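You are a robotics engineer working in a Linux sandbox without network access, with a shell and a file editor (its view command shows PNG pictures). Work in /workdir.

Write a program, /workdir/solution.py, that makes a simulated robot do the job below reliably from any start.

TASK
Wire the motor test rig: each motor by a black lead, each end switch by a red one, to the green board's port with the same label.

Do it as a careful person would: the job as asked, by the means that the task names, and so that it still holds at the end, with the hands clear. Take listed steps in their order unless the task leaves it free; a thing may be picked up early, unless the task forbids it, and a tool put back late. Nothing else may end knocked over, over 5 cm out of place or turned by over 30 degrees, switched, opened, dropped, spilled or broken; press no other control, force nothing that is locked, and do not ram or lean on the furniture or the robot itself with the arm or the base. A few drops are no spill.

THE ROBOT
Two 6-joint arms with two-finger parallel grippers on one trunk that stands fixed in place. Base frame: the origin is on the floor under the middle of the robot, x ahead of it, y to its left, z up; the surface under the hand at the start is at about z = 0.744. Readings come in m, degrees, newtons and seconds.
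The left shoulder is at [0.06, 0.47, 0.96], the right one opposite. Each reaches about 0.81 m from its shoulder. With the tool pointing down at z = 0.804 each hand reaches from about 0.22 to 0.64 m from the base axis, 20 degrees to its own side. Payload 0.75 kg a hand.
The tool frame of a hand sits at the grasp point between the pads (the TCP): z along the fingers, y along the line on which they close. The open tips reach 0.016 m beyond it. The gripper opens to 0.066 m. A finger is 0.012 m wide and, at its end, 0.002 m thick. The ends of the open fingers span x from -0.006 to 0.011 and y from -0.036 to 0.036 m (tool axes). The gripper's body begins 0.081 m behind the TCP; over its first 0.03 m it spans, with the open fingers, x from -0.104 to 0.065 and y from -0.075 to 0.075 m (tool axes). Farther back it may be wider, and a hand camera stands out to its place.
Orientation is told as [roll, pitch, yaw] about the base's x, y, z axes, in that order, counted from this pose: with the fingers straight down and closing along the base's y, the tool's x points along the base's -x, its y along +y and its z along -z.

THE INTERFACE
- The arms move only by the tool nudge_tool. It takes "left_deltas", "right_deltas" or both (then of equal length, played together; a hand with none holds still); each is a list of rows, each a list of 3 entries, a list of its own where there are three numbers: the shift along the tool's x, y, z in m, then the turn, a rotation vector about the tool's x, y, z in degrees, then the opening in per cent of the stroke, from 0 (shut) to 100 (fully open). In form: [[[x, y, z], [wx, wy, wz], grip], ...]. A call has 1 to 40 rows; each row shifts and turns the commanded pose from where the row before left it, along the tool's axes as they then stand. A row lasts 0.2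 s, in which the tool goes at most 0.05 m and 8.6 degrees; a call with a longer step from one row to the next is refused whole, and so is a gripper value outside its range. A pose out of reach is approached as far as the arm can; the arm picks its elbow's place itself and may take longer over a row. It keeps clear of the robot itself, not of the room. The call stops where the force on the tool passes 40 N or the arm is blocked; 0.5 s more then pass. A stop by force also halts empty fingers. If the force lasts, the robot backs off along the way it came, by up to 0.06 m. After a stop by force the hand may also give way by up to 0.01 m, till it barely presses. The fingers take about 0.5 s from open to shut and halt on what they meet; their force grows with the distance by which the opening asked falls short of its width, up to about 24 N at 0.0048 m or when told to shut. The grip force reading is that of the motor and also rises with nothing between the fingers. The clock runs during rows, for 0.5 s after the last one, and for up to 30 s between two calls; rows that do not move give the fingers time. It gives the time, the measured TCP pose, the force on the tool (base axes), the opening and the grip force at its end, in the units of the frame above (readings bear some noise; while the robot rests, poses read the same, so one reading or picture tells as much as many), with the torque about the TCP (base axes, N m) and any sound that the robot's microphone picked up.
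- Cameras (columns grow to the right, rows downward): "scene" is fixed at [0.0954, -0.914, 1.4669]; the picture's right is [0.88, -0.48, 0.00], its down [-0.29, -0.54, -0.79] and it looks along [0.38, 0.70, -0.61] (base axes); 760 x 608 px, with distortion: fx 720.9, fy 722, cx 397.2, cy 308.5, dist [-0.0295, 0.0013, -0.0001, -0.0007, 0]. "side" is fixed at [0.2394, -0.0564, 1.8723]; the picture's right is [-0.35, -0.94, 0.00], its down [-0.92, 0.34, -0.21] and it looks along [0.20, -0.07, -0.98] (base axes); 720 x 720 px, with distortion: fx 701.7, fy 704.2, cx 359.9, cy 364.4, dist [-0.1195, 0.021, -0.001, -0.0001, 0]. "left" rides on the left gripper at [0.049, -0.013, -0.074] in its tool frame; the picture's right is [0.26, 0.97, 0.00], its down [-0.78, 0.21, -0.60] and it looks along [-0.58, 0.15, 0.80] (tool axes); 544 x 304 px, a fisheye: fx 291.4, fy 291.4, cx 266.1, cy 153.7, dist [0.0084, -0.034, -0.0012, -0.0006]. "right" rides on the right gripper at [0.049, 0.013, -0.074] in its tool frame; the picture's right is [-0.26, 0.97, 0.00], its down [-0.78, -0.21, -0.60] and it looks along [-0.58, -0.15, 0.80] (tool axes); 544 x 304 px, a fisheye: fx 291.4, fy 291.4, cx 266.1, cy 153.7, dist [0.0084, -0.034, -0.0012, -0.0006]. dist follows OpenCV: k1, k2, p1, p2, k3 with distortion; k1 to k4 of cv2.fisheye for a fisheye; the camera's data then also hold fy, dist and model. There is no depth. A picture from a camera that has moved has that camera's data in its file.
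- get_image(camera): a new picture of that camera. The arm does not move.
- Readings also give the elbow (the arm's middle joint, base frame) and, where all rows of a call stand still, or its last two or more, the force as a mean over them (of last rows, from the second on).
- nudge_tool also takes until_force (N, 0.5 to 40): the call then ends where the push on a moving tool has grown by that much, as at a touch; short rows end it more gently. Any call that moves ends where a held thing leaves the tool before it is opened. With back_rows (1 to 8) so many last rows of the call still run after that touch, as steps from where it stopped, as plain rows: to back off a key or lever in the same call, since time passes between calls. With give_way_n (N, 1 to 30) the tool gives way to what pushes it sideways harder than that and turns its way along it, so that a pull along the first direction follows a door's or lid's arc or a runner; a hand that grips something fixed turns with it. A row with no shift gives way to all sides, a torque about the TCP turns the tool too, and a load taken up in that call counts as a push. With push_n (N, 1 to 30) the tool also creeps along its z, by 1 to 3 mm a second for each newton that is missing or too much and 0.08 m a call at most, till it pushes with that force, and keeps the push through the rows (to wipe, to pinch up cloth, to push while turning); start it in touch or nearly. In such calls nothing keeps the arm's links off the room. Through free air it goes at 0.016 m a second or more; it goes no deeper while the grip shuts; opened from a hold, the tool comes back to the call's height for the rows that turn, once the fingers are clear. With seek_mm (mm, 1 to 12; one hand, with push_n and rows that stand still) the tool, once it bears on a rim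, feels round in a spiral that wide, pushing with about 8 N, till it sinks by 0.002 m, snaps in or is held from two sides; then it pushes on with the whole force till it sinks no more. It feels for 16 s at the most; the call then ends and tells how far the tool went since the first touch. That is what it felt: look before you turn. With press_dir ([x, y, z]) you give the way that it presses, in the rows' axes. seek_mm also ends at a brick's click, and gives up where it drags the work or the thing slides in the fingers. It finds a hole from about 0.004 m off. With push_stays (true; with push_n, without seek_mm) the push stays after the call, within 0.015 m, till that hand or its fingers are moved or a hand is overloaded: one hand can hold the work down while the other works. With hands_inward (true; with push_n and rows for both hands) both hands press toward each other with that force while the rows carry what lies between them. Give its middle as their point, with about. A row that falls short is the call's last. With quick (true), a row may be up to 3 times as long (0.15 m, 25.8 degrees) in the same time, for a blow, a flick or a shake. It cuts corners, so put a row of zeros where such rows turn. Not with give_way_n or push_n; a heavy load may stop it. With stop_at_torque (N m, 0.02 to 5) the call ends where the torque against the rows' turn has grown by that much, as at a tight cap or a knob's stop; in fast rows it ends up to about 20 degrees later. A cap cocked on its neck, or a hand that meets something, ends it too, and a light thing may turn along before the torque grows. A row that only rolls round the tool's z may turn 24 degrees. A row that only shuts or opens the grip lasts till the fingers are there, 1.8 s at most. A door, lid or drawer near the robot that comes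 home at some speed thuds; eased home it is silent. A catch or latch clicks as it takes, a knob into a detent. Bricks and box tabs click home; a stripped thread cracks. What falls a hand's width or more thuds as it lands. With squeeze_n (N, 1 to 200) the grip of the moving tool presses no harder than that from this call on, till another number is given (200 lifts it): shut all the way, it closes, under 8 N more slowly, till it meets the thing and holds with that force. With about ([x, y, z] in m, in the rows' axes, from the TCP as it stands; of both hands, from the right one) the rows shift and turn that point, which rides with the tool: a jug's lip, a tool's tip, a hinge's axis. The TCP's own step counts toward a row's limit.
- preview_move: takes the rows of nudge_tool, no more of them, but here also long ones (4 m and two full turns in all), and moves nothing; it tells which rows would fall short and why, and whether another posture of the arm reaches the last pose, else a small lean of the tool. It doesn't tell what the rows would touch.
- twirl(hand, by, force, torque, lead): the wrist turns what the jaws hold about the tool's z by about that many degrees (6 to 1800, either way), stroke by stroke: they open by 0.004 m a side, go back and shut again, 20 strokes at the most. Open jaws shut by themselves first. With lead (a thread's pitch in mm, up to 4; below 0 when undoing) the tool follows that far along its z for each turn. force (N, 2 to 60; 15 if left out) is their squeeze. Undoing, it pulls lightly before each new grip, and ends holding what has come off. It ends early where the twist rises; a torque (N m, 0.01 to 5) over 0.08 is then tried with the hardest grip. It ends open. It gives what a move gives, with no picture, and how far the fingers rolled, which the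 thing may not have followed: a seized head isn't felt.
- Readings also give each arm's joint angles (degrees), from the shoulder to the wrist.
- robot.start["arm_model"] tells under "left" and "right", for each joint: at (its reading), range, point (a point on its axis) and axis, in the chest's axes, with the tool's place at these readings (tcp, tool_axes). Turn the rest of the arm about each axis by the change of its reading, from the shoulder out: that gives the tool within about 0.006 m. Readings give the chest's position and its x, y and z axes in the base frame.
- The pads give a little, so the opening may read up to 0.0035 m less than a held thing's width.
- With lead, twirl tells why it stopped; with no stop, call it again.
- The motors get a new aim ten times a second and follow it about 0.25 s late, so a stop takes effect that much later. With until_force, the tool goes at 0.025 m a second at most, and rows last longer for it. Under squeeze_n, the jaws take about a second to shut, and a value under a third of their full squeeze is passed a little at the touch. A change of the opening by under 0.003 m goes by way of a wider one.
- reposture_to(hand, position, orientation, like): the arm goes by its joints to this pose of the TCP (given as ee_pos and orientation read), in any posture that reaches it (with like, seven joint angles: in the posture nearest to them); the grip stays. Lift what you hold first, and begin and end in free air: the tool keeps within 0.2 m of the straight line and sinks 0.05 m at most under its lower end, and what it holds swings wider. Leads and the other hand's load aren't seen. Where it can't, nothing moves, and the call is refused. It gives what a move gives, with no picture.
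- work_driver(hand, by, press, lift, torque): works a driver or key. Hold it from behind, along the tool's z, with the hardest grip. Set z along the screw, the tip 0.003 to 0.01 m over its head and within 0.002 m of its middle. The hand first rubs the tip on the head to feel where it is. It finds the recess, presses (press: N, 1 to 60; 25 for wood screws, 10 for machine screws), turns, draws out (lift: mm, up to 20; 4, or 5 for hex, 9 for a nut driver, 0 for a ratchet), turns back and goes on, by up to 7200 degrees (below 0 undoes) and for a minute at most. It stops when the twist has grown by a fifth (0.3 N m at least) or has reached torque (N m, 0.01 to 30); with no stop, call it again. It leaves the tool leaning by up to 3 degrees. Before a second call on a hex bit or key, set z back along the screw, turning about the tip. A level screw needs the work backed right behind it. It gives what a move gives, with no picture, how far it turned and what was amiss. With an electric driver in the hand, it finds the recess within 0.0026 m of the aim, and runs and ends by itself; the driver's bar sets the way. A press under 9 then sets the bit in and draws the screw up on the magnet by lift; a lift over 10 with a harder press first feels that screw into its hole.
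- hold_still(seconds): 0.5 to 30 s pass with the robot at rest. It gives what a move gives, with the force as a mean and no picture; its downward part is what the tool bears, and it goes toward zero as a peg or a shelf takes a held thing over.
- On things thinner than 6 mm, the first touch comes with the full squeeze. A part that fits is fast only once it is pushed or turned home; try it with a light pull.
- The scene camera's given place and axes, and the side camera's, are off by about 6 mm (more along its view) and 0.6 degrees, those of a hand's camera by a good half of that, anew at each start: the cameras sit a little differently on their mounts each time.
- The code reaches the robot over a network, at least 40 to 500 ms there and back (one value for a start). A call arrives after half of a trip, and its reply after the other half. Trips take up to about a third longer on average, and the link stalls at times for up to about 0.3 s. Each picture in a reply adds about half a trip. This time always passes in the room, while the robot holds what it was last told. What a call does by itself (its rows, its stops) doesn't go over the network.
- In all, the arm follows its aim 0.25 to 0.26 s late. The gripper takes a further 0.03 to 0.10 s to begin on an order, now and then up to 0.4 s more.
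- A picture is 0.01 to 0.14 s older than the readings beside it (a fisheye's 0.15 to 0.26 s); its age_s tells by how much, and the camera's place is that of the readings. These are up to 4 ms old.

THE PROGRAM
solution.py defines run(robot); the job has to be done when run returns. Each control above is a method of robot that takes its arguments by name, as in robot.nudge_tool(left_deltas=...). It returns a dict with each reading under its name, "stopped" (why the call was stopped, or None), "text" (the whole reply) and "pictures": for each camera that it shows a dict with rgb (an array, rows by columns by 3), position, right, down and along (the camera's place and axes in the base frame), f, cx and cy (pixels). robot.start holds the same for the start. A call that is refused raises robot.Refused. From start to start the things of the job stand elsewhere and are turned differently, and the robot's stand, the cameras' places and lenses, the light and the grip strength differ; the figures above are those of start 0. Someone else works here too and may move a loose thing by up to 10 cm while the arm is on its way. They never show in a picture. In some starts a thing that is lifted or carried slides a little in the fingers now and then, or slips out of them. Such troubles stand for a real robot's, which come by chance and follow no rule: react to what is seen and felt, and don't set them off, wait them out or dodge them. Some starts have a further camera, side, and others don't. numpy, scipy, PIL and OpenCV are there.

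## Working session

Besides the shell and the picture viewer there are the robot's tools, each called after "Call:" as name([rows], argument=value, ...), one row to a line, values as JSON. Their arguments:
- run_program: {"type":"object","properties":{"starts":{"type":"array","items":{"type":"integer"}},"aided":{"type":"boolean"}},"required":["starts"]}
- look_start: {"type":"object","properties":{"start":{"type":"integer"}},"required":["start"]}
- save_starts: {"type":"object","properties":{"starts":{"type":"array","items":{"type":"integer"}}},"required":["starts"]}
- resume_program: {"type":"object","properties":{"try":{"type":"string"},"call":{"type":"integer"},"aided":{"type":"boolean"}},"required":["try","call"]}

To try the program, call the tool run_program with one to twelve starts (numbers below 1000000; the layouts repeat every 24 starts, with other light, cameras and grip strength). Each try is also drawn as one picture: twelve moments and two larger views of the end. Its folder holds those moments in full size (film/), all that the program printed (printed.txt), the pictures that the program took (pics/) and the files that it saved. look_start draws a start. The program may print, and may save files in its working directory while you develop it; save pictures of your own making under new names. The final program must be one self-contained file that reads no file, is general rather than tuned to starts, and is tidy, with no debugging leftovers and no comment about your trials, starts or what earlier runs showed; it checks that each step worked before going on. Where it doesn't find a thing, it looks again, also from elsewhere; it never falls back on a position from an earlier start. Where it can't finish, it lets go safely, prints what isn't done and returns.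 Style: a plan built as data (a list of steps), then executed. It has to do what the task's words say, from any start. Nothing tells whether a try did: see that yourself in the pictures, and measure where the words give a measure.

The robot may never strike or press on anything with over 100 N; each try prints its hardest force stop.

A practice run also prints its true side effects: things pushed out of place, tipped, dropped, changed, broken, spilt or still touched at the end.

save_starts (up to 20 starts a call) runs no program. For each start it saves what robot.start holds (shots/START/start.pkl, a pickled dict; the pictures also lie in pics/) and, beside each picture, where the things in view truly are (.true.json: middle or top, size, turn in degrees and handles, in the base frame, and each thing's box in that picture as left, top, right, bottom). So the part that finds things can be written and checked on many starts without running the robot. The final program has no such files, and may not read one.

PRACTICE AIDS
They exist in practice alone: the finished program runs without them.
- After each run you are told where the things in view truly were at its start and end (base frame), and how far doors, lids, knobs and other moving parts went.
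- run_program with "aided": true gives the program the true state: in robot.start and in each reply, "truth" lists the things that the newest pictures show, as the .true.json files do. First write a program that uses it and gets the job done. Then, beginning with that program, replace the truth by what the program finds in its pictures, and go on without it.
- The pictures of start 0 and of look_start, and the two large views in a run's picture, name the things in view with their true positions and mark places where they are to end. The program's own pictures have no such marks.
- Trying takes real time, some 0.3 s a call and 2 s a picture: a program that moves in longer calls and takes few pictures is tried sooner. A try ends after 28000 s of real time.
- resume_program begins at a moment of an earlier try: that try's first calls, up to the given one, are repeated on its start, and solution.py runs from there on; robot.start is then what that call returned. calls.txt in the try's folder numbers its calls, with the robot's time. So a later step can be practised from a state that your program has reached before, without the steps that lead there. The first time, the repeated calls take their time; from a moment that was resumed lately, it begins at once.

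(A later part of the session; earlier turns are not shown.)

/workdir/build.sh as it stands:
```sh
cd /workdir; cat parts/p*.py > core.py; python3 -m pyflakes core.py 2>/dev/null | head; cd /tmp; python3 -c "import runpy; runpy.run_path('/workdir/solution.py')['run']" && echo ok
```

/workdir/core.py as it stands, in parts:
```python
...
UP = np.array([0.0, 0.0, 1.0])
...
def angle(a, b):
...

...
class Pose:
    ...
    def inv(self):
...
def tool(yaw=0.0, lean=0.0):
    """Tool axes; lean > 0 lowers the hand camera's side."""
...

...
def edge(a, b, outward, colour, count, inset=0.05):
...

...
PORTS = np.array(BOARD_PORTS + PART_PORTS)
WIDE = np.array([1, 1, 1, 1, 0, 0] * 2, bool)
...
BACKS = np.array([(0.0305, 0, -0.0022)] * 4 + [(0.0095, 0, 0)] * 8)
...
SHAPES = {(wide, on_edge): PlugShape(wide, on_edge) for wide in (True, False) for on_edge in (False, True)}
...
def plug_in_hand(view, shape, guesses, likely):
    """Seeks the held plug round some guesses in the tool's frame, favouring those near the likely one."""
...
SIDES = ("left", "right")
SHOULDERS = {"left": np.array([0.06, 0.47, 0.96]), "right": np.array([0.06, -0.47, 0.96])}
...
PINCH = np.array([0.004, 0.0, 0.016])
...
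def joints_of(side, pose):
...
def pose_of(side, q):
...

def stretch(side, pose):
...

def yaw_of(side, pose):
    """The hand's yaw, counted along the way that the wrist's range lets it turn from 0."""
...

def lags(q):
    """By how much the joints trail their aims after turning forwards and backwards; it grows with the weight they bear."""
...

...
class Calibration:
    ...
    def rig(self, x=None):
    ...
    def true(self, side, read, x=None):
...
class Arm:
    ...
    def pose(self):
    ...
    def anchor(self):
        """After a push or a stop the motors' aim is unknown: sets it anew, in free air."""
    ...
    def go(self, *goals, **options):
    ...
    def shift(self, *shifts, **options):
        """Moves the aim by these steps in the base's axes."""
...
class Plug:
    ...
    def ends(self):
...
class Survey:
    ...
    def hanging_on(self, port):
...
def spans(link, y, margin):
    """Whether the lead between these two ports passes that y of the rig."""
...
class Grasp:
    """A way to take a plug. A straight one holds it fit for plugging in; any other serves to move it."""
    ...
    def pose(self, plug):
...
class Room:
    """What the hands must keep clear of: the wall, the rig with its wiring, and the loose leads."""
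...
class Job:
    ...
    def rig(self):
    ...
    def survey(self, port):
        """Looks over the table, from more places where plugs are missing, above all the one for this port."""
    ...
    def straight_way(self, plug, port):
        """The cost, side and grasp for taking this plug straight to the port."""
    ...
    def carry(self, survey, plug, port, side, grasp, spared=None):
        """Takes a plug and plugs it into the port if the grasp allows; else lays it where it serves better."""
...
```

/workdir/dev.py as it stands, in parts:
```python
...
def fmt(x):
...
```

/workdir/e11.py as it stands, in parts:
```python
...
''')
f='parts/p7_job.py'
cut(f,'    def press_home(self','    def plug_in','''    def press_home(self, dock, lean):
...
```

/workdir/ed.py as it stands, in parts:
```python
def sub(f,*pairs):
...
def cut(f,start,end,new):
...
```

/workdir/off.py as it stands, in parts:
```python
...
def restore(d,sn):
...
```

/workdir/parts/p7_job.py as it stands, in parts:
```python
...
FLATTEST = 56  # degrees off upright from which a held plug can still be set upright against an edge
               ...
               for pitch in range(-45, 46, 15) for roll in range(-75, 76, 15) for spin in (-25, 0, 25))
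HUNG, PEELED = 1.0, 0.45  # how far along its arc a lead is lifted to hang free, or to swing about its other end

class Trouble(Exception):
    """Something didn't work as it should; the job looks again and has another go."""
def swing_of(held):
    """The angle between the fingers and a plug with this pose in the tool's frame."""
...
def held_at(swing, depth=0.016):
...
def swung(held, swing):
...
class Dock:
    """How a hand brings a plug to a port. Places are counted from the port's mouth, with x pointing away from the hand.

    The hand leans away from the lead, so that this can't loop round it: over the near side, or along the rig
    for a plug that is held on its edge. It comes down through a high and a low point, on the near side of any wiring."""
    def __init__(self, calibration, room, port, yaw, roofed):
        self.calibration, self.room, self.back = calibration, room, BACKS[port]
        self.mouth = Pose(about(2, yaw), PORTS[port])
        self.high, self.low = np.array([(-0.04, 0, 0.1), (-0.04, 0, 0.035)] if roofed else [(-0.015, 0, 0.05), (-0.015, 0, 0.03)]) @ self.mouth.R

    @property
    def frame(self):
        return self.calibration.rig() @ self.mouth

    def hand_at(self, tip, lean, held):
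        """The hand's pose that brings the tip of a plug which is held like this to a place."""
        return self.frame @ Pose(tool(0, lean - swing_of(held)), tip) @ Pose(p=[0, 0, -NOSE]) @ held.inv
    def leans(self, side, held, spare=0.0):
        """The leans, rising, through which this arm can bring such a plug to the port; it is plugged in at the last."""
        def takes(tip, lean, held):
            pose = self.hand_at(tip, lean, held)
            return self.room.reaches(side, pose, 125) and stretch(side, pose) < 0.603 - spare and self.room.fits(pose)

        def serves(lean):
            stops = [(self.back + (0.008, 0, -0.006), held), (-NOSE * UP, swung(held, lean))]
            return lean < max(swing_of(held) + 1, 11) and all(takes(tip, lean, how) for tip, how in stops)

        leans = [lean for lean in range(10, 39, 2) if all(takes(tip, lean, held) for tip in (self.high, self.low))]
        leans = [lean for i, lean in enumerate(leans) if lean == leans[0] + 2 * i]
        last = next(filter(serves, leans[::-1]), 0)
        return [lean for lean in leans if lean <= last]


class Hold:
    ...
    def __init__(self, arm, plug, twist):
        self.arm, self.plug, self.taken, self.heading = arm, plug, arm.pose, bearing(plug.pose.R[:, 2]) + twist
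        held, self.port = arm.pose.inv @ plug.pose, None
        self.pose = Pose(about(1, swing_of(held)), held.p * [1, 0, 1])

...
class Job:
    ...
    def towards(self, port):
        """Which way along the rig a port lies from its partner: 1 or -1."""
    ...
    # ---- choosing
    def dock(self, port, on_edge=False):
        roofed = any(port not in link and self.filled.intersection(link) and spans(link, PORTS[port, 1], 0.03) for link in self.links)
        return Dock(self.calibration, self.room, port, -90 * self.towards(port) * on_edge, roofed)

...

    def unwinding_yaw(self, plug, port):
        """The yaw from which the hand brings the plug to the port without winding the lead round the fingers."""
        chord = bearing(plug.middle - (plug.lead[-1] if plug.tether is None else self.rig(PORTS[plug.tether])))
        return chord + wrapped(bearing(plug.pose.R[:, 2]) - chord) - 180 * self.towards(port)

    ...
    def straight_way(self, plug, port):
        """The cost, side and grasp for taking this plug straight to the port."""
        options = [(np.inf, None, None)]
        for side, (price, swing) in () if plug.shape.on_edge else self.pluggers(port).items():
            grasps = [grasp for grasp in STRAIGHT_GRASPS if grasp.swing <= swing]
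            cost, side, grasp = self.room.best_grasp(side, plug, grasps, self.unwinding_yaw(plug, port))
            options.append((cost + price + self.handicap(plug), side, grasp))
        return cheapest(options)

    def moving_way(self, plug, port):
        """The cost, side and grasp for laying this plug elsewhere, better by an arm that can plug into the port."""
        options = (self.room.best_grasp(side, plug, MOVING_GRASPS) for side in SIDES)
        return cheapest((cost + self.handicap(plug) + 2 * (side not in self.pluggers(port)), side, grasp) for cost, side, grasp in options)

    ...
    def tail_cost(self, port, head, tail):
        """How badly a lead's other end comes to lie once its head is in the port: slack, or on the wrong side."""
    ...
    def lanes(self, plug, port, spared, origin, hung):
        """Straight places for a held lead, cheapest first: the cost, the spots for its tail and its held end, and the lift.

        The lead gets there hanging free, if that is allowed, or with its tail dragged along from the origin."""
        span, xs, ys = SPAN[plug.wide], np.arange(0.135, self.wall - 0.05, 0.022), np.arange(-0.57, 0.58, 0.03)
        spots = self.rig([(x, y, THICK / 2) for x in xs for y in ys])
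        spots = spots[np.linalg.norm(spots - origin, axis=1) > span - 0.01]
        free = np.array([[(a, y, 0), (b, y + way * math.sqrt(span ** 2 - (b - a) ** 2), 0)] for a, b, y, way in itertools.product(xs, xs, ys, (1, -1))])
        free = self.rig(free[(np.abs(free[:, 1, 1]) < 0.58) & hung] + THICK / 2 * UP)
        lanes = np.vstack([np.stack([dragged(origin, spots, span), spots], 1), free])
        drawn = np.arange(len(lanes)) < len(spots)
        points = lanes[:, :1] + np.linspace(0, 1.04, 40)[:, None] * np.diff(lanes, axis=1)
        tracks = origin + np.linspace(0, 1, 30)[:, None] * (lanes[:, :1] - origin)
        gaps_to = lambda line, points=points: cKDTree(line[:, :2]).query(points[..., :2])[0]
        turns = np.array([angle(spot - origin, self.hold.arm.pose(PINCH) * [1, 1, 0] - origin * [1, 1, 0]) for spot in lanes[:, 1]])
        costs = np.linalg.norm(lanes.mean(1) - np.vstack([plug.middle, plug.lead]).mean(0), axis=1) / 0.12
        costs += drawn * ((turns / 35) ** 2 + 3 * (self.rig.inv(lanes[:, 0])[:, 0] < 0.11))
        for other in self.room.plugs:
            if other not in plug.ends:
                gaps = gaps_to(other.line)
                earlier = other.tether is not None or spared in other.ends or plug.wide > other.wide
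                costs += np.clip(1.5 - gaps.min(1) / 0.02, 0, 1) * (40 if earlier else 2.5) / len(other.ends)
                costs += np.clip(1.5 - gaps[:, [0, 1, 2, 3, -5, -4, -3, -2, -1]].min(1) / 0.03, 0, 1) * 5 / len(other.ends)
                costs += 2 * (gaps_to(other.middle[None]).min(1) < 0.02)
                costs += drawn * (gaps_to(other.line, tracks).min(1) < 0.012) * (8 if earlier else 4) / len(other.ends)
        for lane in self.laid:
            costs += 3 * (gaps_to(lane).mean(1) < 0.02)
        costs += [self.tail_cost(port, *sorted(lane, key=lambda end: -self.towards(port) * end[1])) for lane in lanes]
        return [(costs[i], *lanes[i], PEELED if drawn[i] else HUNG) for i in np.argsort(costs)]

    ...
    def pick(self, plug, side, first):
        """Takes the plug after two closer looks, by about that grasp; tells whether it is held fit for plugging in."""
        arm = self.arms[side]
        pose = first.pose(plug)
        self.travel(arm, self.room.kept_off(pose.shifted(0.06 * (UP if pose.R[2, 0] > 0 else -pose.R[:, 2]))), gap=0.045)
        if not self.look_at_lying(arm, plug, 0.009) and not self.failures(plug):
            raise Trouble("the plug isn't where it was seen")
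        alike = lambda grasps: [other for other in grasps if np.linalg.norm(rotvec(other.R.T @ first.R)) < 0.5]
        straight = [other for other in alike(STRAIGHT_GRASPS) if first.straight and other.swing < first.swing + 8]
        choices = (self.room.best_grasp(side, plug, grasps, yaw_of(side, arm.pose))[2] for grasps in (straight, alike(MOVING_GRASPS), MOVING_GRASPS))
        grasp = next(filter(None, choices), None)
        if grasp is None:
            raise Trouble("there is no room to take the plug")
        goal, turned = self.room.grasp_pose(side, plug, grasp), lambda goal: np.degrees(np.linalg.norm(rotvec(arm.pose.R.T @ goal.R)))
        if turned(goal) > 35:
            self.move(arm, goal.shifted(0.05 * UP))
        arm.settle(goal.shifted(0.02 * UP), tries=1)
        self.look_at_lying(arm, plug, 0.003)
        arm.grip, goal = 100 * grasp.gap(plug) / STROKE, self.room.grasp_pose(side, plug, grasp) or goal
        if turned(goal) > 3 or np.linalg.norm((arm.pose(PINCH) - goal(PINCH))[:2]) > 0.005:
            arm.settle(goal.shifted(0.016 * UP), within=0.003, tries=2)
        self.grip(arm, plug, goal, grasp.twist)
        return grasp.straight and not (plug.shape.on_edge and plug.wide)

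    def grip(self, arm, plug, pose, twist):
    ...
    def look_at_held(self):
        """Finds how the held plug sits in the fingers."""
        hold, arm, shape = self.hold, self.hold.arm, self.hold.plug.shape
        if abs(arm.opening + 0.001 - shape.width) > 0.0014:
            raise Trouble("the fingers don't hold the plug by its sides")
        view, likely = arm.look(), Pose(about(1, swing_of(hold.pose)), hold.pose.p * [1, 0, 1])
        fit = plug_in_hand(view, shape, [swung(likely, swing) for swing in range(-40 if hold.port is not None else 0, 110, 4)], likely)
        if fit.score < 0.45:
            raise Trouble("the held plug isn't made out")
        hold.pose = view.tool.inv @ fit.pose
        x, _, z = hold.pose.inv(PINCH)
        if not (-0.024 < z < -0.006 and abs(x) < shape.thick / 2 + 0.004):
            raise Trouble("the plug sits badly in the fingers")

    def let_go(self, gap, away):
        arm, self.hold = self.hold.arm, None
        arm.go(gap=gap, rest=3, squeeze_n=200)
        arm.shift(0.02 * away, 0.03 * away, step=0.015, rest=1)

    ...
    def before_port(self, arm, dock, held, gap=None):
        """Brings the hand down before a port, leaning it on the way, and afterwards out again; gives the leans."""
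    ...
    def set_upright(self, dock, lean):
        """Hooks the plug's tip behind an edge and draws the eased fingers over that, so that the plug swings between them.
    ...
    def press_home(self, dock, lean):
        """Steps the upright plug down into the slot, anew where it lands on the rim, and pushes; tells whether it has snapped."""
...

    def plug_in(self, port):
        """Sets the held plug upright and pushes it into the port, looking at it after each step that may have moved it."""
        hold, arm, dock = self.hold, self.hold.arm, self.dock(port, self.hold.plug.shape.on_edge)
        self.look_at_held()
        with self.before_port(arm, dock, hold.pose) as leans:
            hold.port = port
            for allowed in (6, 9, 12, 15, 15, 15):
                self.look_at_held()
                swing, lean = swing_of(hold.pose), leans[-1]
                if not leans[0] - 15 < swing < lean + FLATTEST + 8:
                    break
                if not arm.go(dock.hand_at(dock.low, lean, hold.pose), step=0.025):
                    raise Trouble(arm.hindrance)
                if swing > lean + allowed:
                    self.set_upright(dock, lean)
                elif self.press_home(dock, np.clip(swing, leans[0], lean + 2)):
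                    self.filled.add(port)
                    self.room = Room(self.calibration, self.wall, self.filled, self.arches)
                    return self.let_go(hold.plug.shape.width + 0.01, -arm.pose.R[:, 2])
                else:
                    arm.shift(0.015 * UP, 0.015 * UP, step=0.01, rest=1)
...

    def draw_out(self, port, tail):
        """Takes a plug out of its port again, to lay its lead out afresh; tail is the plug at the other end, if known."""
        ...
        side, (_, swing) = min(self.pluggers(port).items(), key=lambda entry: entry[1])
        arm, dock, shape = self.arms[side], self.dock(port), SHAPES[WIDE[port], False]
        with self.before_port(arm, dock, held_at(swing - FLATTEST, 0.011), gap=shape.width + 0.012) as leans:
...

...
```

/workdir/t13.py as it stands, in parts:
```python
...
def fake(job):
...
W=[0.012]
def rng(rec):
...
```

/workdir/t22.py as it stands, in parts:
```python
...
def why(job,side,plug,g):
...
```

View /workdir/v/a.png

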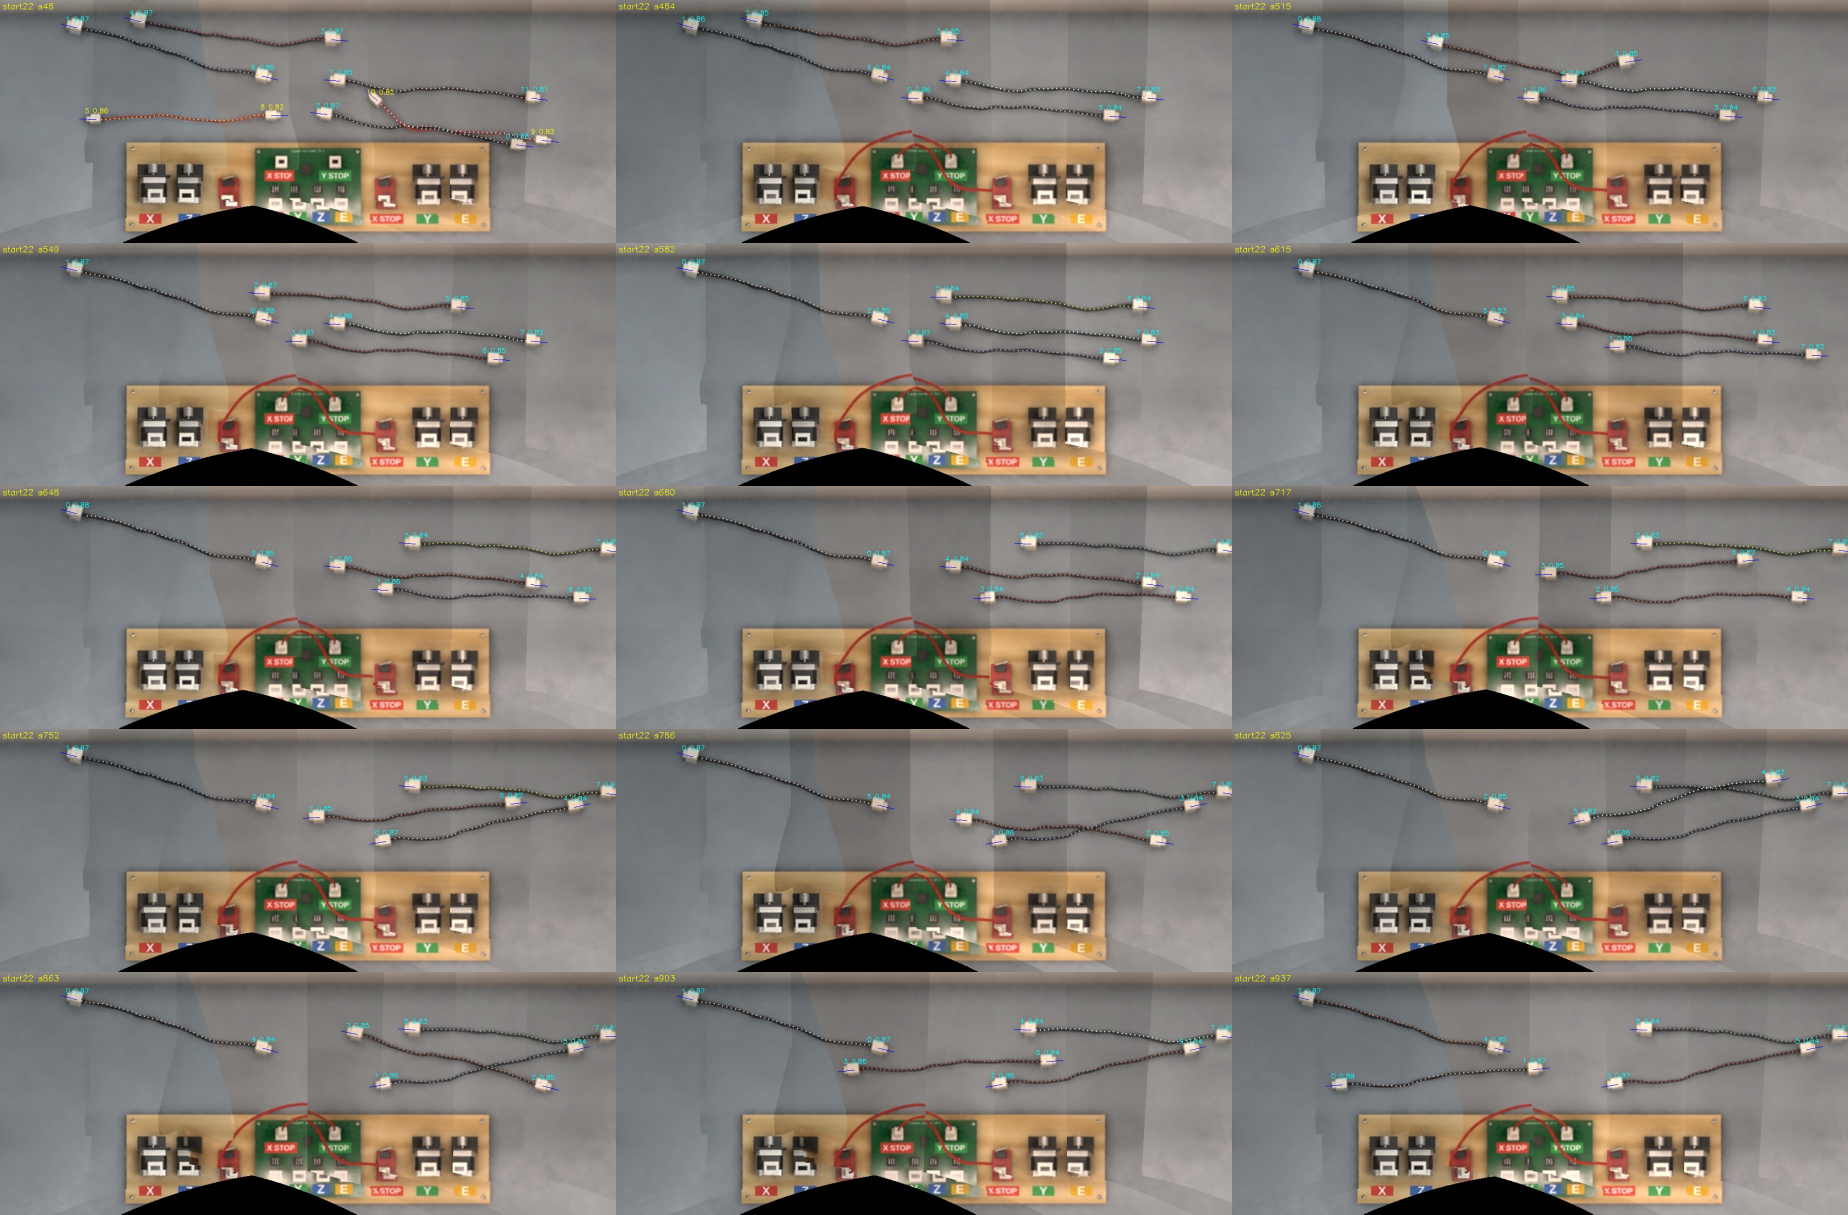

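```bash
cd /workdir && cat off.py t22.py t11.py; sed -n 140,200p dev.py
```

```text
"""offline restore of a job + survey from a run dir"""
import sys,pickle,glob,numpy as np
sys.path.insert(0,'/workdir')
import dev,core
from core import *
class Dummy: pass
def restore(d,sn):
    st=max(f for f in glob.glob(d+'/st[0-9]*.pkl') if int(f.split('/st')[-1][:-4])<=sn) if True else None
    st=sorted((int(f.split('/st')[-1][:-4]),f) for f in glob.glob(d+'/st[0-9]*.pkl') if int(f.split('/st')[-1][:-4])<=sn)[-1][1]
    D=pickle.load(open(st,'rb')); job=Job.__new__(Job); job.arms={}
    for s,x in D.pop('arms').items():
        a=Arm.__new__(Arm); a.__dict__.update(x); job.arms[s]=a
    job.__dict__.update(D); dev.CAL[0]=job.calibration
    views=[dev.loadview(d,n) for n in pickle.load(open(f'{d}/s{sn:03d}.pkl','rb'))['views']]
    return job,views
def survey(job,views):
    tethers={o:-job.towards(o) for o in job.filled if job.partner[o] not in job.filled}
    S=Survey(views,job.rig,job.wall,job.filled)
    for w in (False,True): S.pair(w,{o:v for o,v in tethers.items() if WIDE[o]==w},job.bystanders)
    job.room=Room(job.calibration,job.wall,job.filled,job.arches,S.plugs)
    return S
import sys,off,dev,core,numpy as np
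from core import *
from dev import fmt
def why(job,side,plug,g):
    pose=g.pose(plug); q=job.calibration.joints(side,pose); R=job.room
    return f"sw{g.swing} str{stretch(side,pose):.3f} q{q[2:].round()} yaw{yaw_of(side,pose):.0f} reach{int(R.reaches(side,pose))} wall{R.off_wall(pose)*1000:.0f} hand{R.clearance(pose(HAND_POINTS),R.far)*1000:.0f} fing{R.clearance(pose(finger_points(g.gap(plug))),R.near)*1000:.1f} wir{R.clearance(pose(HAND_POINTS),R.wiring)*1000:.0f}"
for a in sys.argv[1:]:
    d,sn,port=a.split(':'); port=int(port); job,views=off.restore('runs/'+d,int(sn)); S=off.survey(job,views)
    print('==',a,job.rig.p[:2].round(3),job.pluggers(port))
    plugs=[p for p in S.plugs if p.wide==WIDE[port] and (p.tether==job.partner[port] if job.partner[port] in job.filled else p.tether is None)]
    for p in plugs:
        print(fmt(p),fmt(job.straight_way(p,port)),fmt(job.moving_way(p,port)),'unw%.0f'%job.unwinding_yaw(p,port),'tail%.1f'%job.tail_cost(port,p.middle,p.lead[-1]))
        if p.tether is not None or np.sign(job.rig.R.T[1]@p.pose.R[:,2])==job.towards(port):
            for side in SIDES:
                for g in (PLAIN_GRASPS[0],PLAIN_GRASPS[3]): print('    ',side,why(job,side,p,g))
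import sys,glob,time,copy,off,dev,core,cv2,lib,pickle,numpy as np
from core import *
from dev import fmt
ims=[]; first=pickle.load(open('first.pkl','rb'))
for n in map(int,sys.argv[2:]):
    d=first[n].rsplit('/',1)[0]; sn=int(first[n].split('/s')[-1][:-4])
    job,views=off.restore(d,sn); job.laid=[]; job.shunned=[]; job.tally=collections.Counter(); job.filled=set(); job.hold=None; job.bystanders=[]
    job.partner={a:b for l in job.links for a,b in (l,l[::-1])}
    job.look_closely=lambda p:None
    S=off.survey(job,views); im=dev.ortho(S,y0=-0.62,y1=0.62); print('==',n,job.rig.p[:2].round(3)); done=[]
    px=lambda Q:tuple(np.round([(0.62-job.rig.inv(Q)[1])/0.001,(0.34-job.rig.inv(Q)[0])/0.001]).astype(int))
    for port in (5,4,7,8,6,9):
        t=time.time()
        try: plug,goal,side,grasp,spared=job.choose(S,port)
        except Trouble as e: print(port,e); continue
        if not grasp.straight and plug not in done:
            done.append(plug)
            print(port,fmt((plug,goal,side[0],grasp,bool(spared))),end=' ')
            arm=job.arms[side]; pose=job.room.grasp_pose(side,plug,grasp)
            arm.aim=arm.read=pose_of(side,job.calibration.joints(side,pose)); arm.adrift=False
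            job.hold=h=Hold(arm,plug,grasp.twist); rec=[]
            arm.aim=arm.read=arm.aim.shifted(0.045*UP)
            def send(aims,**k): rec.extend(aims); arm.aim=arm.read=aims[-1]; return True
            arm.send=send; arm.opening=0.015; t=time.time(); job.laid=[]
            job.lay_out(goal,spared)
            q=np.array([joints_of(side,a) for a in rec]); top=max(a.p[2] for a in rec)
            print(job.laid and job.rig.inv(job.laid[-1][[0,-1]])[:,:2].ravel().round(3)*1000,'rows',len(rec),f'top{top:.2f} dip',round(max(angle(h.nose(a),UP)-90 for a in rec if a.p[2]>min(0.85,top-0.01))),'tilt',round(max(angle(a.R[:,2],-UP) for a in rec)),f'{time.time()-t:.1f}s')
            if job.laid: cv2.arrowedLine(im,px(job.laid[-1][0]),px(job.laid[-1][-1]),(255,0,255) if top>1.05 else (0,255,0),2,tipLength=0.03); cv2.line(im,px(plug.middle),px(job.laid[-1][-1]),(255,255,255),1)
            job.laid=[]
    im=im[:300].copy(); cv2.putText(im,str(n),(4,26),0,0.9,(255,255,0),2); ims.append(im)
lib.mosaic(ims,sys.argv[1],cols=2,scale=0.8)
    CAL[0]=job.calibration; ST['job']=job
    return job
def finish(job):
    flush()
    for c in ('scene','side'):
        try: cv2.imwrite(f'end_{c}.jpg',job.robot.get_image(camera=c)['pictures'][c]['rgb'][...,::-1])
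        except Exception: pass
    print('filled',len(job.filled),f"t={ST['t']:.0f} real={time.time()-ST['t0']:.0f} cpu={time.process_time():.0f}")
def play(robot,state=None,goes=26,most=99,plan=None):
    ST['most']=most
    import threading; t=threading.Timer(LIMIT[0]+200,lambda: os._exit(3)); t.daemon=True; t.start()
    job=start(robot,state); job.goes_left=goes; core.print=log
    try:
        if not state: job.execute(PREPARATION)
        job.wanted=[]; job.execute(plan or wiring_plan(job.links))
    except Exception: log(traceback.format_exc()); print(traceback.format_exc()[-300:])
    finish(job)
```

```bash
cd /workdir && python3 t22.py 030_start22:484:7 | cut -c1-200; cat > t26.py <<'E'
import sys,off,dev,core,numpy as np
from core import *
from dev import fmt
from t22 import why
E
python3 - <<'E'
import sys; sys.argv=['x']
import off,dev,core,numpy as np
from core import *
from dev import fmt
from t22 import why
job,views=off.restore('runs/030_start22',484); S=off.survey(job,views); print(job.wall)
for p in S.plugs:
    q=job.rig.inv(p.middle)
    if q[1]>0.2:
        print(fmt(p))
        for lean in (-20,0,20):
          for tw in (0,-35,35):
            for roll in (-28,28):
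              for back in (False,True):
                g=Grasp(lean,tw,roll,0.008,False,back)
                if stretch('left',g.pose(p))<0.62: print('  ',tw,roll,back,why(job,'left',p,g))
E
```

```text
== 030_start22:484:7 [ 0.4 -0.1] {'left': (0.0, 94)}
B[161.4  10.9   6.5]h88 (inf,None,None) (2.32,right,Gm90t0c0.0) unw-92 tail0.0
     left sw63 str0.833 q[ -1.  19. 109.  38.] yaw-93 reach0 wall92 hand28 fing1.6 wir-10
     left sw78 str0.789 q[-1. 10. 97. 38.] yaw-93 reach0 wall91 hand63 fing2.7 wir-2
     right sw63 str0.516 q[63. 32. 41. 98.] yaw-93 reach1 wall92 hand28 fing1.6 wir-10
     right sw78 str0.544 q[ 53.   9.  51. 120.] yaw-93 reach1 wall91 hand63 fing2.7 wir-2
B[290.1 421.    5.7]h75 (inf,None,None) (3.33,left,Gm57t-48c3.2) unw-105 tail0.0
     left sw63 str0.634 q[-1. 28. 92. 77.] yaw-105 reach0 wall-31 hand25 fing0.9 wir36
     left sw78 str0.624 q[-1. 13. 89. 82.] yaw-105 reach0 wall-38 hand60 fing2.1 wir71
     right sw63 str0.864 q[ -0.  10.  60. 150.] yaw-105 reach0 wall-31 hand25 fing0.9 wir36
     right sw78 str0.911 q[ -0.   2.  74. 155.] yaw-105 reach0 wall-38 hand60 fing2.1 wir71
B[267.3 -41.7   6.3]h-92 (inf,None,None) (4.58,right,Gm57t-35c2.6) unw-272 tail48.9
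B[300.7 305.1   5.5]h76 (inf,None,None) (inf,None,None) unw-104 tail0.0
     left sw63 str0.705 q[-1. 27. 96. 70.] yaw-104 reach0 wall-43 hand26 fing1.0 wir37
     left sw78 str0.687 q[-1. 13. 92. 73.] yaw-104 reach0 wall-49 hand61 fing2.2 wir72
     right sw63 str0.790 q[ -0.  14.  62. 143.] yaw-104 reach0 wall-43 hand26 fing1.0 wir37
     right sw78 str0.834 q[ -0.   4.  75. 148.] yaw-104 reach0 wall-49 hand61 fing2.2 wir72
B[192.3 -57.6   6.3]h87 (inf,None,None) (2,right,Gm90t0c0.0) unw-93 tail0.0
     left sw63 str0.911 q[ -1.  20. 110.  38.] yaw-93 reach0 wall61 hand25 fing1.2 wir36
     left sw78 str0.867 q[-1. 11. 99. 38.] yaw-93 reach0 wall60 hand60 fing2.3 wir71
     right sw63 str0.514 q[64. 36. 44. 88.] yaw-93 reach1 wall61 hand25 fing1.2 wir36
     right sw78 str0.535 q[ 56.  12.  50. 110.] yaw-93 reach1 wall60 hand60 fing2.3 wir71
B[ 128.8 -337.3    5.7]h-94 (inf,None,None) (2,right,Gm90t0c0.0) unw-274 tail40.0
B[201.8  83.6   5.4]h-104 (inf,None,None) (2.97,right,Gm57t0c0.8) unw-284 tail57.1
B[ 161.7 -405.6    6.5]h-96 (inf,None,None) (2,right,Gm90t0c0.0) unw-276 tail40.0
0.3200000000000002
B[290.1 421.    5.7]h75
   0 -28 False sw70 str0.537 q[54. 44. 40. 43.] yaw-106 reach1 wall10 hand19 fing-5.4 wir30
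   0 -28 True sw70 str0.529 q[ 58. -41.  35. -49.] yaw74 reach1 wall-11 hand24 fing-5.1 wir35
   -35 -28 False sw70 str0.500 q[68. 73. 26. 48.] yaw-145 reach1 wall15 hand-16 fing-7.2 wir-5
   -35 -28 True sw70 str0.565 q[ 41. -21.  52. -35.] yaw35 reach1 wall-52 hand52 fing-4.5 wir63
   35 -28 False sw70 str0.571 q[38. 25. 56. 30.] yaw-66 reach1 wall-12 hand46 fing-5.4 wir57
   35 -28 True sw70 str0.493 q[ 71. -75.  19. -49.] yaw114 reach1 wall10 hand-11 fing-7.7 wir0
   0 -28 False sw90 str0.520 q[61.  7. 26. 81.] yaw-106 reach1 wall8 hand37 fing-4.0 wir48
   0 -28 True sw90 str0.519 q[ 62.   5.  25. -96.] yaw74 reach1 wall3 hand38 fing-4.0 wir49
   -35 -28 False sw90 str0.518 q[ 62.   7.  25. 116.] yaw-145 reach1 wall12 hand29 fing-6.0 wir40
   -35 -28 True sw90 str0.521 q[ 61.   5.  26. -61.] yaw35 reach1 wall-13 hand29 fing-6.0 wir40
   35 -28 False sw90 str0.522 q[60.  6. 26. 47.] yaw-66 reach1 wall3 hand31 fing-6.5 wir42
   35 -28 True sw90 str0.517 q[  62.    6.   24. -132.] yaw114 reach1 wall8 hand33 fing-6.4 wir44
   0 -28 False sw110 str0.527 q[ 58. -40.  34. 130.] yaw-106 reach1 wall-6 hand26 fing-5.2 wir37
   0 -28 True sw110 str0.534 q[  56.   44.   39. -136.] yaw74 reach1 wall10 hand21 fing-5.5 wir32
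   -35 -28 False sw110 str0.560 q[ 44. -21.  50. 144.] yaw-145 reach1 wall-16 hand52 fing-4.5 wir63
   -35 -28 True sw110 str0.500 q[  68.   71.   25. -130.] yaw35 reach1 wall15 hand-0 fing-7.4 wir11
   35 -28 False sw110 str0.494 q[ 70. -71.  19. 127.] yaw-66 reach1 wall10 hand3 fing-7.9 wir14
   35 -28 True sw110 str0.565 q[  42.   25.   53. -151.] yaw114 reach1 wall-6 hand47 fing-5.4 wir58
B[300.7 305.1   5.5]h76
   0 -28 False sw70 str0.608 q[-1. 33. 69. 56.] yaw-105 reach0 wall-0 hand20 fing-5.4 wir31
   0 -28 True sw70 str0.570 q[ 39. -27.  38. -74.] yaw75 reach1 wall-22 hand24 fing-5.2 wir35
   -35 -28 False sw70 str0.569 q[40. 51. 41. 66.] yaw-144 reach1 wall4 hand-15 fing-7.2 wir-4
   -35 -28 True sw70 str0.609 q[ -1. -14.  69. -55.] yaw36 reach0 wall-63 hand52 fing-4.6 wir63
   35 -28 True sw70 str0.536 q[ 55. -40.  16. -94.] yaw114 reach1 wall-0 hand-10 fing-7.6 wir1
   0 -28 False sw90 str0.578 q[34. 13. 42. 68.] yaw-105 reach1 wall-4 hand38 fing-4.0 wir49
   0 -28 True sw90 str0.576 q[  36.   12.   40. -111.] yaw75 reach1 wall-8 hand39 fing-4.0 wir50
   -35 -28 False sw90 str0.576 q[ 36.  13.  41. 103.] yaw-144 reach1 wall1 hand31 fing-5.9 wir42
   -35 -28 True sw90 str0.578 q[ 35.  12.  41. -75.] yaw36 reach1 wall-24 hand30 fing-6.0 wir41
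   35 -28 False sw90 str0.579 q[33. 12. 42. 34.] yaw-66 reach1 wall-9 hand31 fing-6.4 wir42
   35 -28 True sw90 str0.574 q[  37.   12.   40. -146.] yaw114 reach1 wall-4 hand34 fing-6.4 wir45
   0 -28 False sw110 str0.570 q[ 39. -26.  38. 105.] yaw-105 reach1 wall-17 hand26 fing-5.2 wir37
   0 -28 True sw110 str0.604 q[  10.   34.   64. -126.] yaw75 reach0 wall-0 hand22 fing-5.5 wir33
   -35 -28 False sw110 str0.605 q[  6. -14.  66. 125.] yaw-144 reach0 wall-26 hand52 fing-4.6 wir63
   -35 -28 True sw110 str0.568 q[  40.   50.   41. -113.] yaw36 reach1 wall5 hand1 fing-7.4 wir12
   35 -28 False sw110 str0.539 q[ 54. -35.  17.  81.] yaw-66 reach1 wall-0 hand3 fing-7.8 wir14
```

```bash
cd /workdir && cat ed.py && grep -h "held#" runs/030_*/log.txt | grep -v " b-" | sed 's/.*pinch\[ *\([-0-9.]*\) .*/\1/' | sort -n | awk '{a[NR]=$1} END{print NR,a[1],a[2],a[3],a[int(NR/2)],a[NR-2],a[NR-1],a[NR]}'
cat > e1.py <<'E'
from ed import *
P='parts/p7_job.py'
sub(P,'''    The hand leans away from the lead, so that this can't loop round it: over the near side, or along the rig
    for a plug that is held on its edge. It comes down through a high and a low point, on the near side of any wiring."""
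    def __init__(self, calibration, room, port, yaw, roofed):
        self.calibration, self.room, self.back = calibration, room, BACKS[port]
''','''    The hand leans away from the lead, so that this can't loop round it: over the near side, or along the rig
    for a plug that is held on its edge. It comes down through a high and a low point, on the near side of any wiring."""
    def __init__(self, calibration, room, port, yaw, roofed, most_lean):
        self.calibration, self.room, self.most_lean = calibration, room, most_lean
        self.back = np.array([0.011, 0, 0]) if yaw and WIDE[port] else BACKS[port]
''')
sub(P,"for lean in range(10, 39, 2) if all","for lean in range(10, self.most_lean + 1, 2) if all")
sub(P,'''        held, self.port = arm.pose.inv @ plug.pose, None
''','''        held, self.port, self.least_swing = arm.pose.inv @ plug.pose, None, 0
''')
cut(P,"    def dock(self, port, on_edge=False):","    def unwinding_yaw(",'''    def docks(self, port, on_edge=False):
        """The docks that a plug passes; it goes into the port at the last.

        A wide plug that is held on its edge is first set upright from the near side, with the hand leaning
        so little that it stays above the wiring when it is then turned along the rig."""
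        roofed = any(port not in link and self.filled.intersection(link) and spans(link, PORTS[port, 1], 0.03) for link in self.links)
        yaws = [0] * (WIDE[port] or not on_edge) + [-90 * self.towards(port)] * on_edge
        return [Dock(self.calibration, self.room, port, yaw, roofed, 38 if len(yaws) == 1 else 18) for yaw in yaws]

    def pluggers(self, port, on_edge=False):
        """The arms that can plug into the port, each with a cost and the widest swing that it may hold the plug at."""
        if (port, on_edge) not in self.room.pluggers:
            options = self.room.pluggers[port, on_edge] = {}
            for (cost, spare, steepest), side in itertools.product(((0, 0.025, 18), (3, 0.012, 30)), SIDES):
                leans = side not in options and min((dock.leans(side, held_at(70), spare) for dock in self.docks(port, on_edge)), key=len)
                if leans and leans[0] <= steepest:
                    options[side] = cost + max(28 - leans[-1], 0) / 3, leans[-1] + FLATTEST
        return self.room.pluggers[port, on_edge]

''')
sub(P,"in () if plug.shape.on_edge else self.pluggers(port).items():","in self.pluggers(port, plug.shape.on_edge).items():")
sub(P,"2 * (side not in self.pluggers(port))","5 * (side not in self.pluggers(port))")
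sub(P,'''        costs += [self.tail_cost(port, *sorted(lane, key=lambda end: -self.towards(port) * end[1])) for lane in lanes]
''','''        ends = np.array([sorted(lane, key=lambda end: -self.towards(port) * end[1]) for lane in lanes])
        away = np.min([np.linalg.norm((ends[:, 0] - SHOULDERS[side])[:, :2], axis=1) for side in self.pluggers(port) or SIDES], 0)
        costs += np.maximum(away - 0.6, 0) / 0.012 + [self.tail_cost(port, *lane) for lane in ends]
        costs += KINK_COST * (plug.wide & ~drawn & (ends != lanes).any((1, 2)))
''')
sub(P,'''HUNG, PEELED =''','''KINK_COST = 4  # for hanging a lead from the plug that goes in second: its kink would stand that plug on its edge
HUNG, PEELED =''')
sub(P,"        return grasp.straight and not (plug.shape.on_edge and plug.wide)\n","        return grasp.straight\n")
cut(P,"        fit = plug_in_hand(view, shape, [swung(likely","    def let_go(",'''        fit = plug_in_hand(view, shape, [swung(likely, swing) for swing in range(hold.least_swing, 110, 4)], likely)
        x, _, z = fit.pose.inv(view.tool(PINCH))
        if fit.score < 0.45 or abs(x) > shape.thick / 2 + 0.001:
            raise Trouble("the held plug isn't made out")
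        hold.pose = view.tool.inv @ fit.pose
        if not -0.022 < z < -0.006:
            raise Trouble("the plug sits badly in the fingers")

''')
cut(P,"    def plug_in(self, port):","    def draw_out(",'''    def stand_up(self, dock, leans):
        """Swings the held plug till a look shows it about upright; gives the hand's lean for plugging it in."""
        hold, arm, lean = self.hold, self.hold.arm, leans[-1]
        for allowed in (5, 8, 11, 14):
            self.look_at_held()
            swing = swing_of(hold.pose)
            if not leans[0] - 15 < swing < lean + FLATTEST + 8:
                break
            if not arm.go(dock.hand_at(dock.low, lean, hold.pose), step=0.025):
                raise Trouble(arm.hindrance)
            if swing <= lean + allowed:
                return np.clip(swing, leans[0], lean + 2)
            self.set_upright(dock, lean)
            self.back_off(dock, lean)
        raise Trouble("the plug can't be set upright")

    def back_off(self, dock, lean):
        self.hold.arm.go(*(dock.hand_at(tip, lean, self.hold.pose) for tip in (dock.low, dock.high)), step=0.025, rest=1)

    def plug_in(self, port):
        """Sets the held plug upright and pushes it into the port; after a miss, it may have toppled in the fingers."""
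        hold, arm = self.hold, self.hold.arm
        *first, last = self.docks(port, hold.plug.shape.on_edge)
        self.look_at_held()
        for dock in first:
            with self.before_port(arm, dock, hold.pose) as leans:
                hold.port = port
                self.stand_up(dock, leans)
        with self.before_port(arm, last, hold.pose) as leans:
            hold.port = port
            for _ in range(3):
                if self.press_home(last, self.stand_up(last, leans)):
                    self.filled.add(port)
                    self.room = Room(self.calibration, self.wall, self.filled, self.arches)
                    return self.let_go(hold.plug.shape.width + 0.01, -arm.pose.R[:, 2])
                hold.least_swing = -40
                arm.shift(0.015 * UP, 0.015 * UP, step=0.01, rest=1)
                arm.anchor()
                self.back_off(last, leans[-1])
        raise Trouble("the plug doesn't snap into the port")

''')
sub(P,"arm, dock, shape = self.arms[side], self.dock(port), SHAPES","arm, dock, shape = self.arms[side], self.docks(port)[0], SHAPES")
E
python3 e1.py && sh build.sh && grep -n "\.dock(" parts/*.py t13.py t2[2-4].py
```

```text
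def sub(f,*pairs):
    f='/workdir/'+f; s=open(f).read()
    for a,b in zip(pairs[::2],pairs[1::2]):
        assert s.count(a)==1,(f,a,s.count(a)); s=s.replace(a,b)
    open(f,'w').write(s)
def cut(f,start,end,new):
    f='/workdir/'+f; s=open(f).read(); assert s.count(start)==1,(start,s.count(start)); i=s.index(start); j=s.index(end,i+1) if end else len(s)
    open(f,'w').write(s[:i]+new+s[j:])
424 -8.3 -7.9 -7.2 -0.7 6.3 6.3 6.6
ok
t13.py:23:        print(port,job.pluggers(port),{s:(job.dock(port,True).leans(s,held_at(63)) or [0])[-1] for s in SIDES})
```

```bash
cd /workdir && grep -H -B1 "held#" runs/030_*/log.txt runs/029_*/log.txt | grep -v "^--" | paste - - | awk '{s=$0; sub(/.*pinch\[ */,"",s); split(s,a," "); if (a[1]>5 || a[1]<-5.5) print}' | grep -v " b-" | sed 's/runs.//; s/.log.txt-.*TRUE/ TRUE/; s/runs.*log.txt://' | cut -c1-170
```

```text
030_start0 TRUE d[  30.5  -97.3 -104.8] yaw -90.0 tilt 4 mine tilt 27	   held#237 b60 pinch[  5.2 -16.2] sc 0.66  (guess b64 [  4.8 -16.1])
030_start0 TRUE d[  41.6  -91.7 -102.3] yaw -90.0 tilt 4 mine tilt 7	   held#251 b34 pinch[  6.6 -17. ] sc 0.63  (guess b31 [  6.6 -14.8])
030_start0 TRUE d[-1.4  2.3 -1.5] yaw 42.0 tilt 90 mine tilt 89	   held#851 b65 pinch[  5.1 -15.4] sc 0.76  (guess b63 [  3.7 -14.5])
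030_start0 TRUE d[-0.8  2.6  0.5] yaw -86.0 tilt 31 mine tilt 32	   held#854 b61 pinch[  5.4 -15.3] sc 0.64  (guess b65 [  5.1 -15.4])
030_start0 TRUE d[-0.4  2.7 -2.2] yaw -90.0 tilt 8 mine tilt 7	   held#867 b27 pinch[  5.7 -15.5] sc 0.67  (guess b27 [  7.1 -13.7])
030_start15 TRUE d[ 82.6  95.8 -50.4] yaw -91.0 tilt 2 mine tilt 8	   held#194 b32 pinch[  5.2 -13.5] sc 0.68  (guess b26 [  5.5 -10.7])
030_start15 TRUE d[2.8 0.1 0.6] yaw 90.0 tilt 24 mine tilt 26	   held#237 b58 pinch[ -5.6 -13.4] sc 0.71  (guess b63 [ -2.9 -14.1])
030_start17 TRUE d[  30.5 -102.5 -103.2] yaw -90.0 tilt 2 mine tilt 27	   held#219 b75 pinch[  5.7 -15.5] sc 0.70  (guess b65 [  4.3 -15.8])
030_start17 TRUE d[  42.   -98.8 -100.6] yaw -90.0 tilt 2 mine tilt 5	   held#234 b36 pinch[  6.3 -16.5] sc 0.65  (guess b32 [  7.4 -13.1])
030_start17 TRUE d[ 1.4 -1.8  3.5] yaw 3.0 tilt 64 mine tilt 82	   held#762 b60 pinch[ -6.8 -12.9] sc 0.80  (guess b74 [ -2.5 -14.2])
030_start17 TRUE d[-0.2 -0.   1.8] yaw -93.0 tilt 19 mine tilt 22	   held#765 b57 pinch[ -8.3 -12.2] sc 0.71  (guess b60 [ -6.8 -12.9])
030_start17 TRUE d[ 0.2 -0.3  2.4] yaw -90.0 tilt 2 mine tilt 10	   held#779 b35 pinch[ -7.2 -10.1] sc 0.69  (guess b27 [ -6.8 -10.8])
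030_start2 TRUE d[ 3.9 -0.7 -1.1] yaw 89.0 tilt 48 mine tilt 46	   held#379 b80 pinch[  6.3 -14.2] sc 0.63  (guess b78 [  4.2 -13.9])
030_start2 TRUE d[3.4 0.5 3.4] yaw 177.0 tilt 62 mine tilt 84	   held#673 b91 pinch[ -6.  -16.1] sc 0.76  (guess b88 [ -2.3 -14. ])
030_start2 TRUE d[ 4.8 -0.1  0.2] yaw -90.0 tilt 29 mine tilt 54	   held#676 b83 pinch[ -6.3 -14.9] sc 0.65  (guess b91 [ -6.  -16.1])
030_start2 TRUE d[-3.  -0.5  4.4] yaw -90.0 tilt 16 mine tilt 19	   held#692 b54 pinch[ -7.9 -10.7] sc 0.67  (guess b19 [ -3.6 -11.6])
030_start2 TRUE d[ 4.2 -0.6  0.9] yaw -90.0 tilt 5 mine tilt 5	   held#707 b42 pinch[-6.9 -9.5] sc 0.66  (guess b33 [-6.8 -9.7])
030_start4 TRUE d[-1.   2.8  1. ] yaw 88.0 tilt 23 mine tilt 24	   held#531 b61 pinch[ -5.6 -15.5] sc 0.70  (guess b61 [ -5.2 -15.7])
029_start0 TRUE d[ -2.8 -84.8 -18.6] yaw 2.0 tilt 90 mine tilt 88	   held#198 b60 pinch[  5.3 -15.1] sc 0.75  (guess b57 [  6.6 -14.2])
029_start0 TRUE d[  31.9  -97.3 -102.2] yaw -90.0 tilt 8 mine tilt 22	   held#201 b61 pinch[  6.4 -15.2] sc 0.62  (guess b60 [  5.3 -15.1])
029_start0 TRUE d[ 42.  -92.1 -97.8] yaw -90.0 tilt 8 mine tilt 9	   held#214 b29 pinch[  6.6 -16.1] sc 0.63  (guess b28 [  8.  -13.6])
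029_start0 TRUE d[  41.3  -92.1 -100.5] yaw -90.0 tilt 8 mine tilt 9	   held#224 b4 pinch[  8.5 -15. ] sc 0.62  (guess b29 [  6.6 -16.1])
029_start20 TRUE d[-4.2 -0.5 -3.6] yaw -89.0 tilt 5 mine tilt 10	   held#100 b33 pinch[  5.2 -14.3] sc 0.69  (guess b28 [  5.2 -11. ])
029_start20 TRUE d[ 0.8 -1.4 20.9] yaw -91.0 tilt 96 mine tilt 5	   held#111 b58 pinch[  6.1 -15. ] sc 0.35  (guess b33 [  5.2 -14.3])
```

```bash
cd /workdir && sed -i 's|abs(x) > shape.thick / 2 + 0.001:|abs(x) > shape.thick / 2 + 0.004:|' parts/p7_job.py && sh build.sh && cat t13.py && cat t24.py
```

```text
ok
import sys,glob,time,copy,off,dev,core,numpy as np
from core import *
from dev import fmt
def fake(job):
    rec=[]
    for arm in job.arms.values():
        def send(aims,arm=arm,**k):
            rec.extend((arm.side,a) for a in aims); arm.aim=aims[-1]; q=joints_of(arm.side,arm.aim); arm.read=pose_of(arm.side,q-lags(q).mean(0))
            if 'seek_mm' in k: arm.heard+='snap'
            arm.opening=max(arm.grip/100*STROKE,W[0]); return True
        arm.send=send; arm.look=lambda:None; arm.adrift=False; arm.slack=np.zeros((2,6)); arm.anchor=lambda:None
    job.look_at_held=lambda *a,**k:None; job.look_at_lying=lambda *a:True; job.look_closely=lambda p:None
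    return rec
W=[0.012]
def rng(rec):
    q=np.array([joints_of(s,a) for s,a in rec]); return f'rows {len(rec)} q {q[:,2:].min(0).round()} {q[:,2:].max(0).round()}'
if __name__=='__main__':
  for d in sys.argv[1:]:
    d='runs/'+d; sn=int(sorted(glob.glob(d+'/s[0-9]*.jpg'))[0][-7:-4])
    job,views=off.restore(d,sn); job.laid=[]; job.shunned=[]; job.filled=set(); job.hold=None; job.tally=collections.Counter()
    S=off.survey(job,views); rec=fake(job); print('==',d,job.rig.p[:2].round(3))
    for port in (5,4,11,10):
        print(port,job.pluggers(port),{s:(job.dock(port,True).leans(s,held_at(63)) or [0])[-1] for s in SIDES})
    for edge in (False,True):
      for port in (5,4):
        job.filled=set(); S=off.survey(job,views)
        c=[(job.straight_way(p,port),p) for p in S.plugs if not p.wide]; (cost,side,g),p=min(c,key=lambda x:x[0][0])
        if not g: continue
        W[0]=0.010 if edge else 0.012; rec.clear(); t=time.time()
        try: job.carry(S,p,port,side,g)
        except Trouble as e: print('  trouble',e)
        print('  ',port,edge,side,fmt(g),job.filled,rng(rec),job.laid and job.rig.inv(job.laid[-1][[0,-1]])[:,:2].ravel()*1000,f'{time.time()-t:.1f}s')
import sys,off,dev,core,t13,time,numpy as np
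from core import *
from dev import fmt
d,sn,port=sys.argv[1].split(':'); port=int(port); job,views=off.restore('runs/'+d,int(sn)); S=off.survey(job,views); rec=t13.fake(job); job.hold=None
tether=job.partner[port]; plug=S.hanging_on(tether); t13.W[0]=plug.shape.width-0.001; job.shunned=[]
print([fmt(p) for p in S.plugs],job.rig.p)
_,side,g=job.moving_way(plug,port); job.pick(plug,side,g)
for beyond in (-0.025,0):
  for chord in range(-60,-24,5):
    x,y,_=PORTS[plug.tether]+(REACH[True]+beyond)*about(2,chord)[:,0]; spot=job.rig([x,y,THICK/2])
    print(f'{x*1000:.0f},{y*1000:.0f}',*[f"h{chord+o}:{job.laying(spot,chord+o,1)[0]:.0f}/{job.spot_cost(spot,chord+o,port):.0f}" for o in range(-45,46,15)],[round(np.linalg.norm(p-spot,axis=1).min(initial=1)*1000) for p in job.room.loose_points(plug)])
```

```bash
cd /workdir && sed -i 's/job.dock(port,True)/job.docks(port,True)[-1]/' t13.py && cat > t26.py <<'E'
import sys,off,dev,core,t13,time,glob,numpy as np
from core import *
from dev import fmt
job,views=off.restore('runs/030_start20',681); S=off.survey(job,views); rec=t13.fake(job); job.hold=None
plug=S.hanging_on(6); t13.W[0]=0.010; print(fmt(plug),job.pluggers(0),job.pluggers(0,True),fmt(job.straight_way(plug,0)))
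_,side,g=job.straight_way(plug,0)
job.carry(S,plug,0,side,g); print(job.filled,t13.rng(rec))
last=None
for s,a in rec:
    if s!=side: continue
    P=job.calibration.true(s,pose_of(s,joints_of(s,a)-lags(joints_of(s,a)).mean(0))); r=np.r_[job.rig.inv(P(PINCH))*1000,yaw_of(s,P),angle(P.R[:,2],-UP)]
    if last is None or np.abs(r-last).max()>22: print(r.round(),end=' '); last=r
print()
for n in (0,2,3,4,9,13,16,17,22):
    d=f'runs/030_start{n}'; sn=int(sorted(glob.glob(d+'/s[0-9]*.jpg'))[0][-7:-4]); job,views=off.restore(d,sn); out=[]
    job.filled={4,5,10,11}
    for port in (7,2,8,1,6,0,9,3):
        job.room=Room(job.calibration,job.wall,job.filled,job.arches); out.append(f"{port}:"+''.join(f'{k[0]}{v[0]:.0f}' for k,v in job.pluggers(port).items())+'/'+''.join(f'{k[0]}{v[0]:.0f}' for k,v in job.pluggers(port,True).items())); job.filled.add(port)
    print(n,job.rig.p[:2].round(3),*out)
E
python3 t26.py
```

```text
Traceback (most recent call last):
  File "/workdir/t26.py", line 5, in <module>
    plug=S.hanging_on(6); t13.W[0]=0.010; print(fmt(plug),job.pluggers(0),job.pluggers(0,True),fmt(job.straight_way(plug,0)))
                                                          ~~~~~~~~~~~~^^^
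  File "/workdir/core.py", line 1448, in pluggers
    leans = side not in options and min((dock.leans(side, held_at(70), spare) for dock in self.docks(port, on_edge)), key=len)
                                                                                          ~~~~~~~~~~^^^^^^^^^^^^^^^
  File "/workdir/core.py", line 1440, in docks
    yaws = [0] * (WIDE[port] or not on_edge) + [-90 * self.towards(port)] * on_edge
           ~~~~^~~~~~~~~~~~~~~~~~~~~~~~~~~~~
TypeError: can't multiply sequence by non-int of type 'numpy.bool'
```

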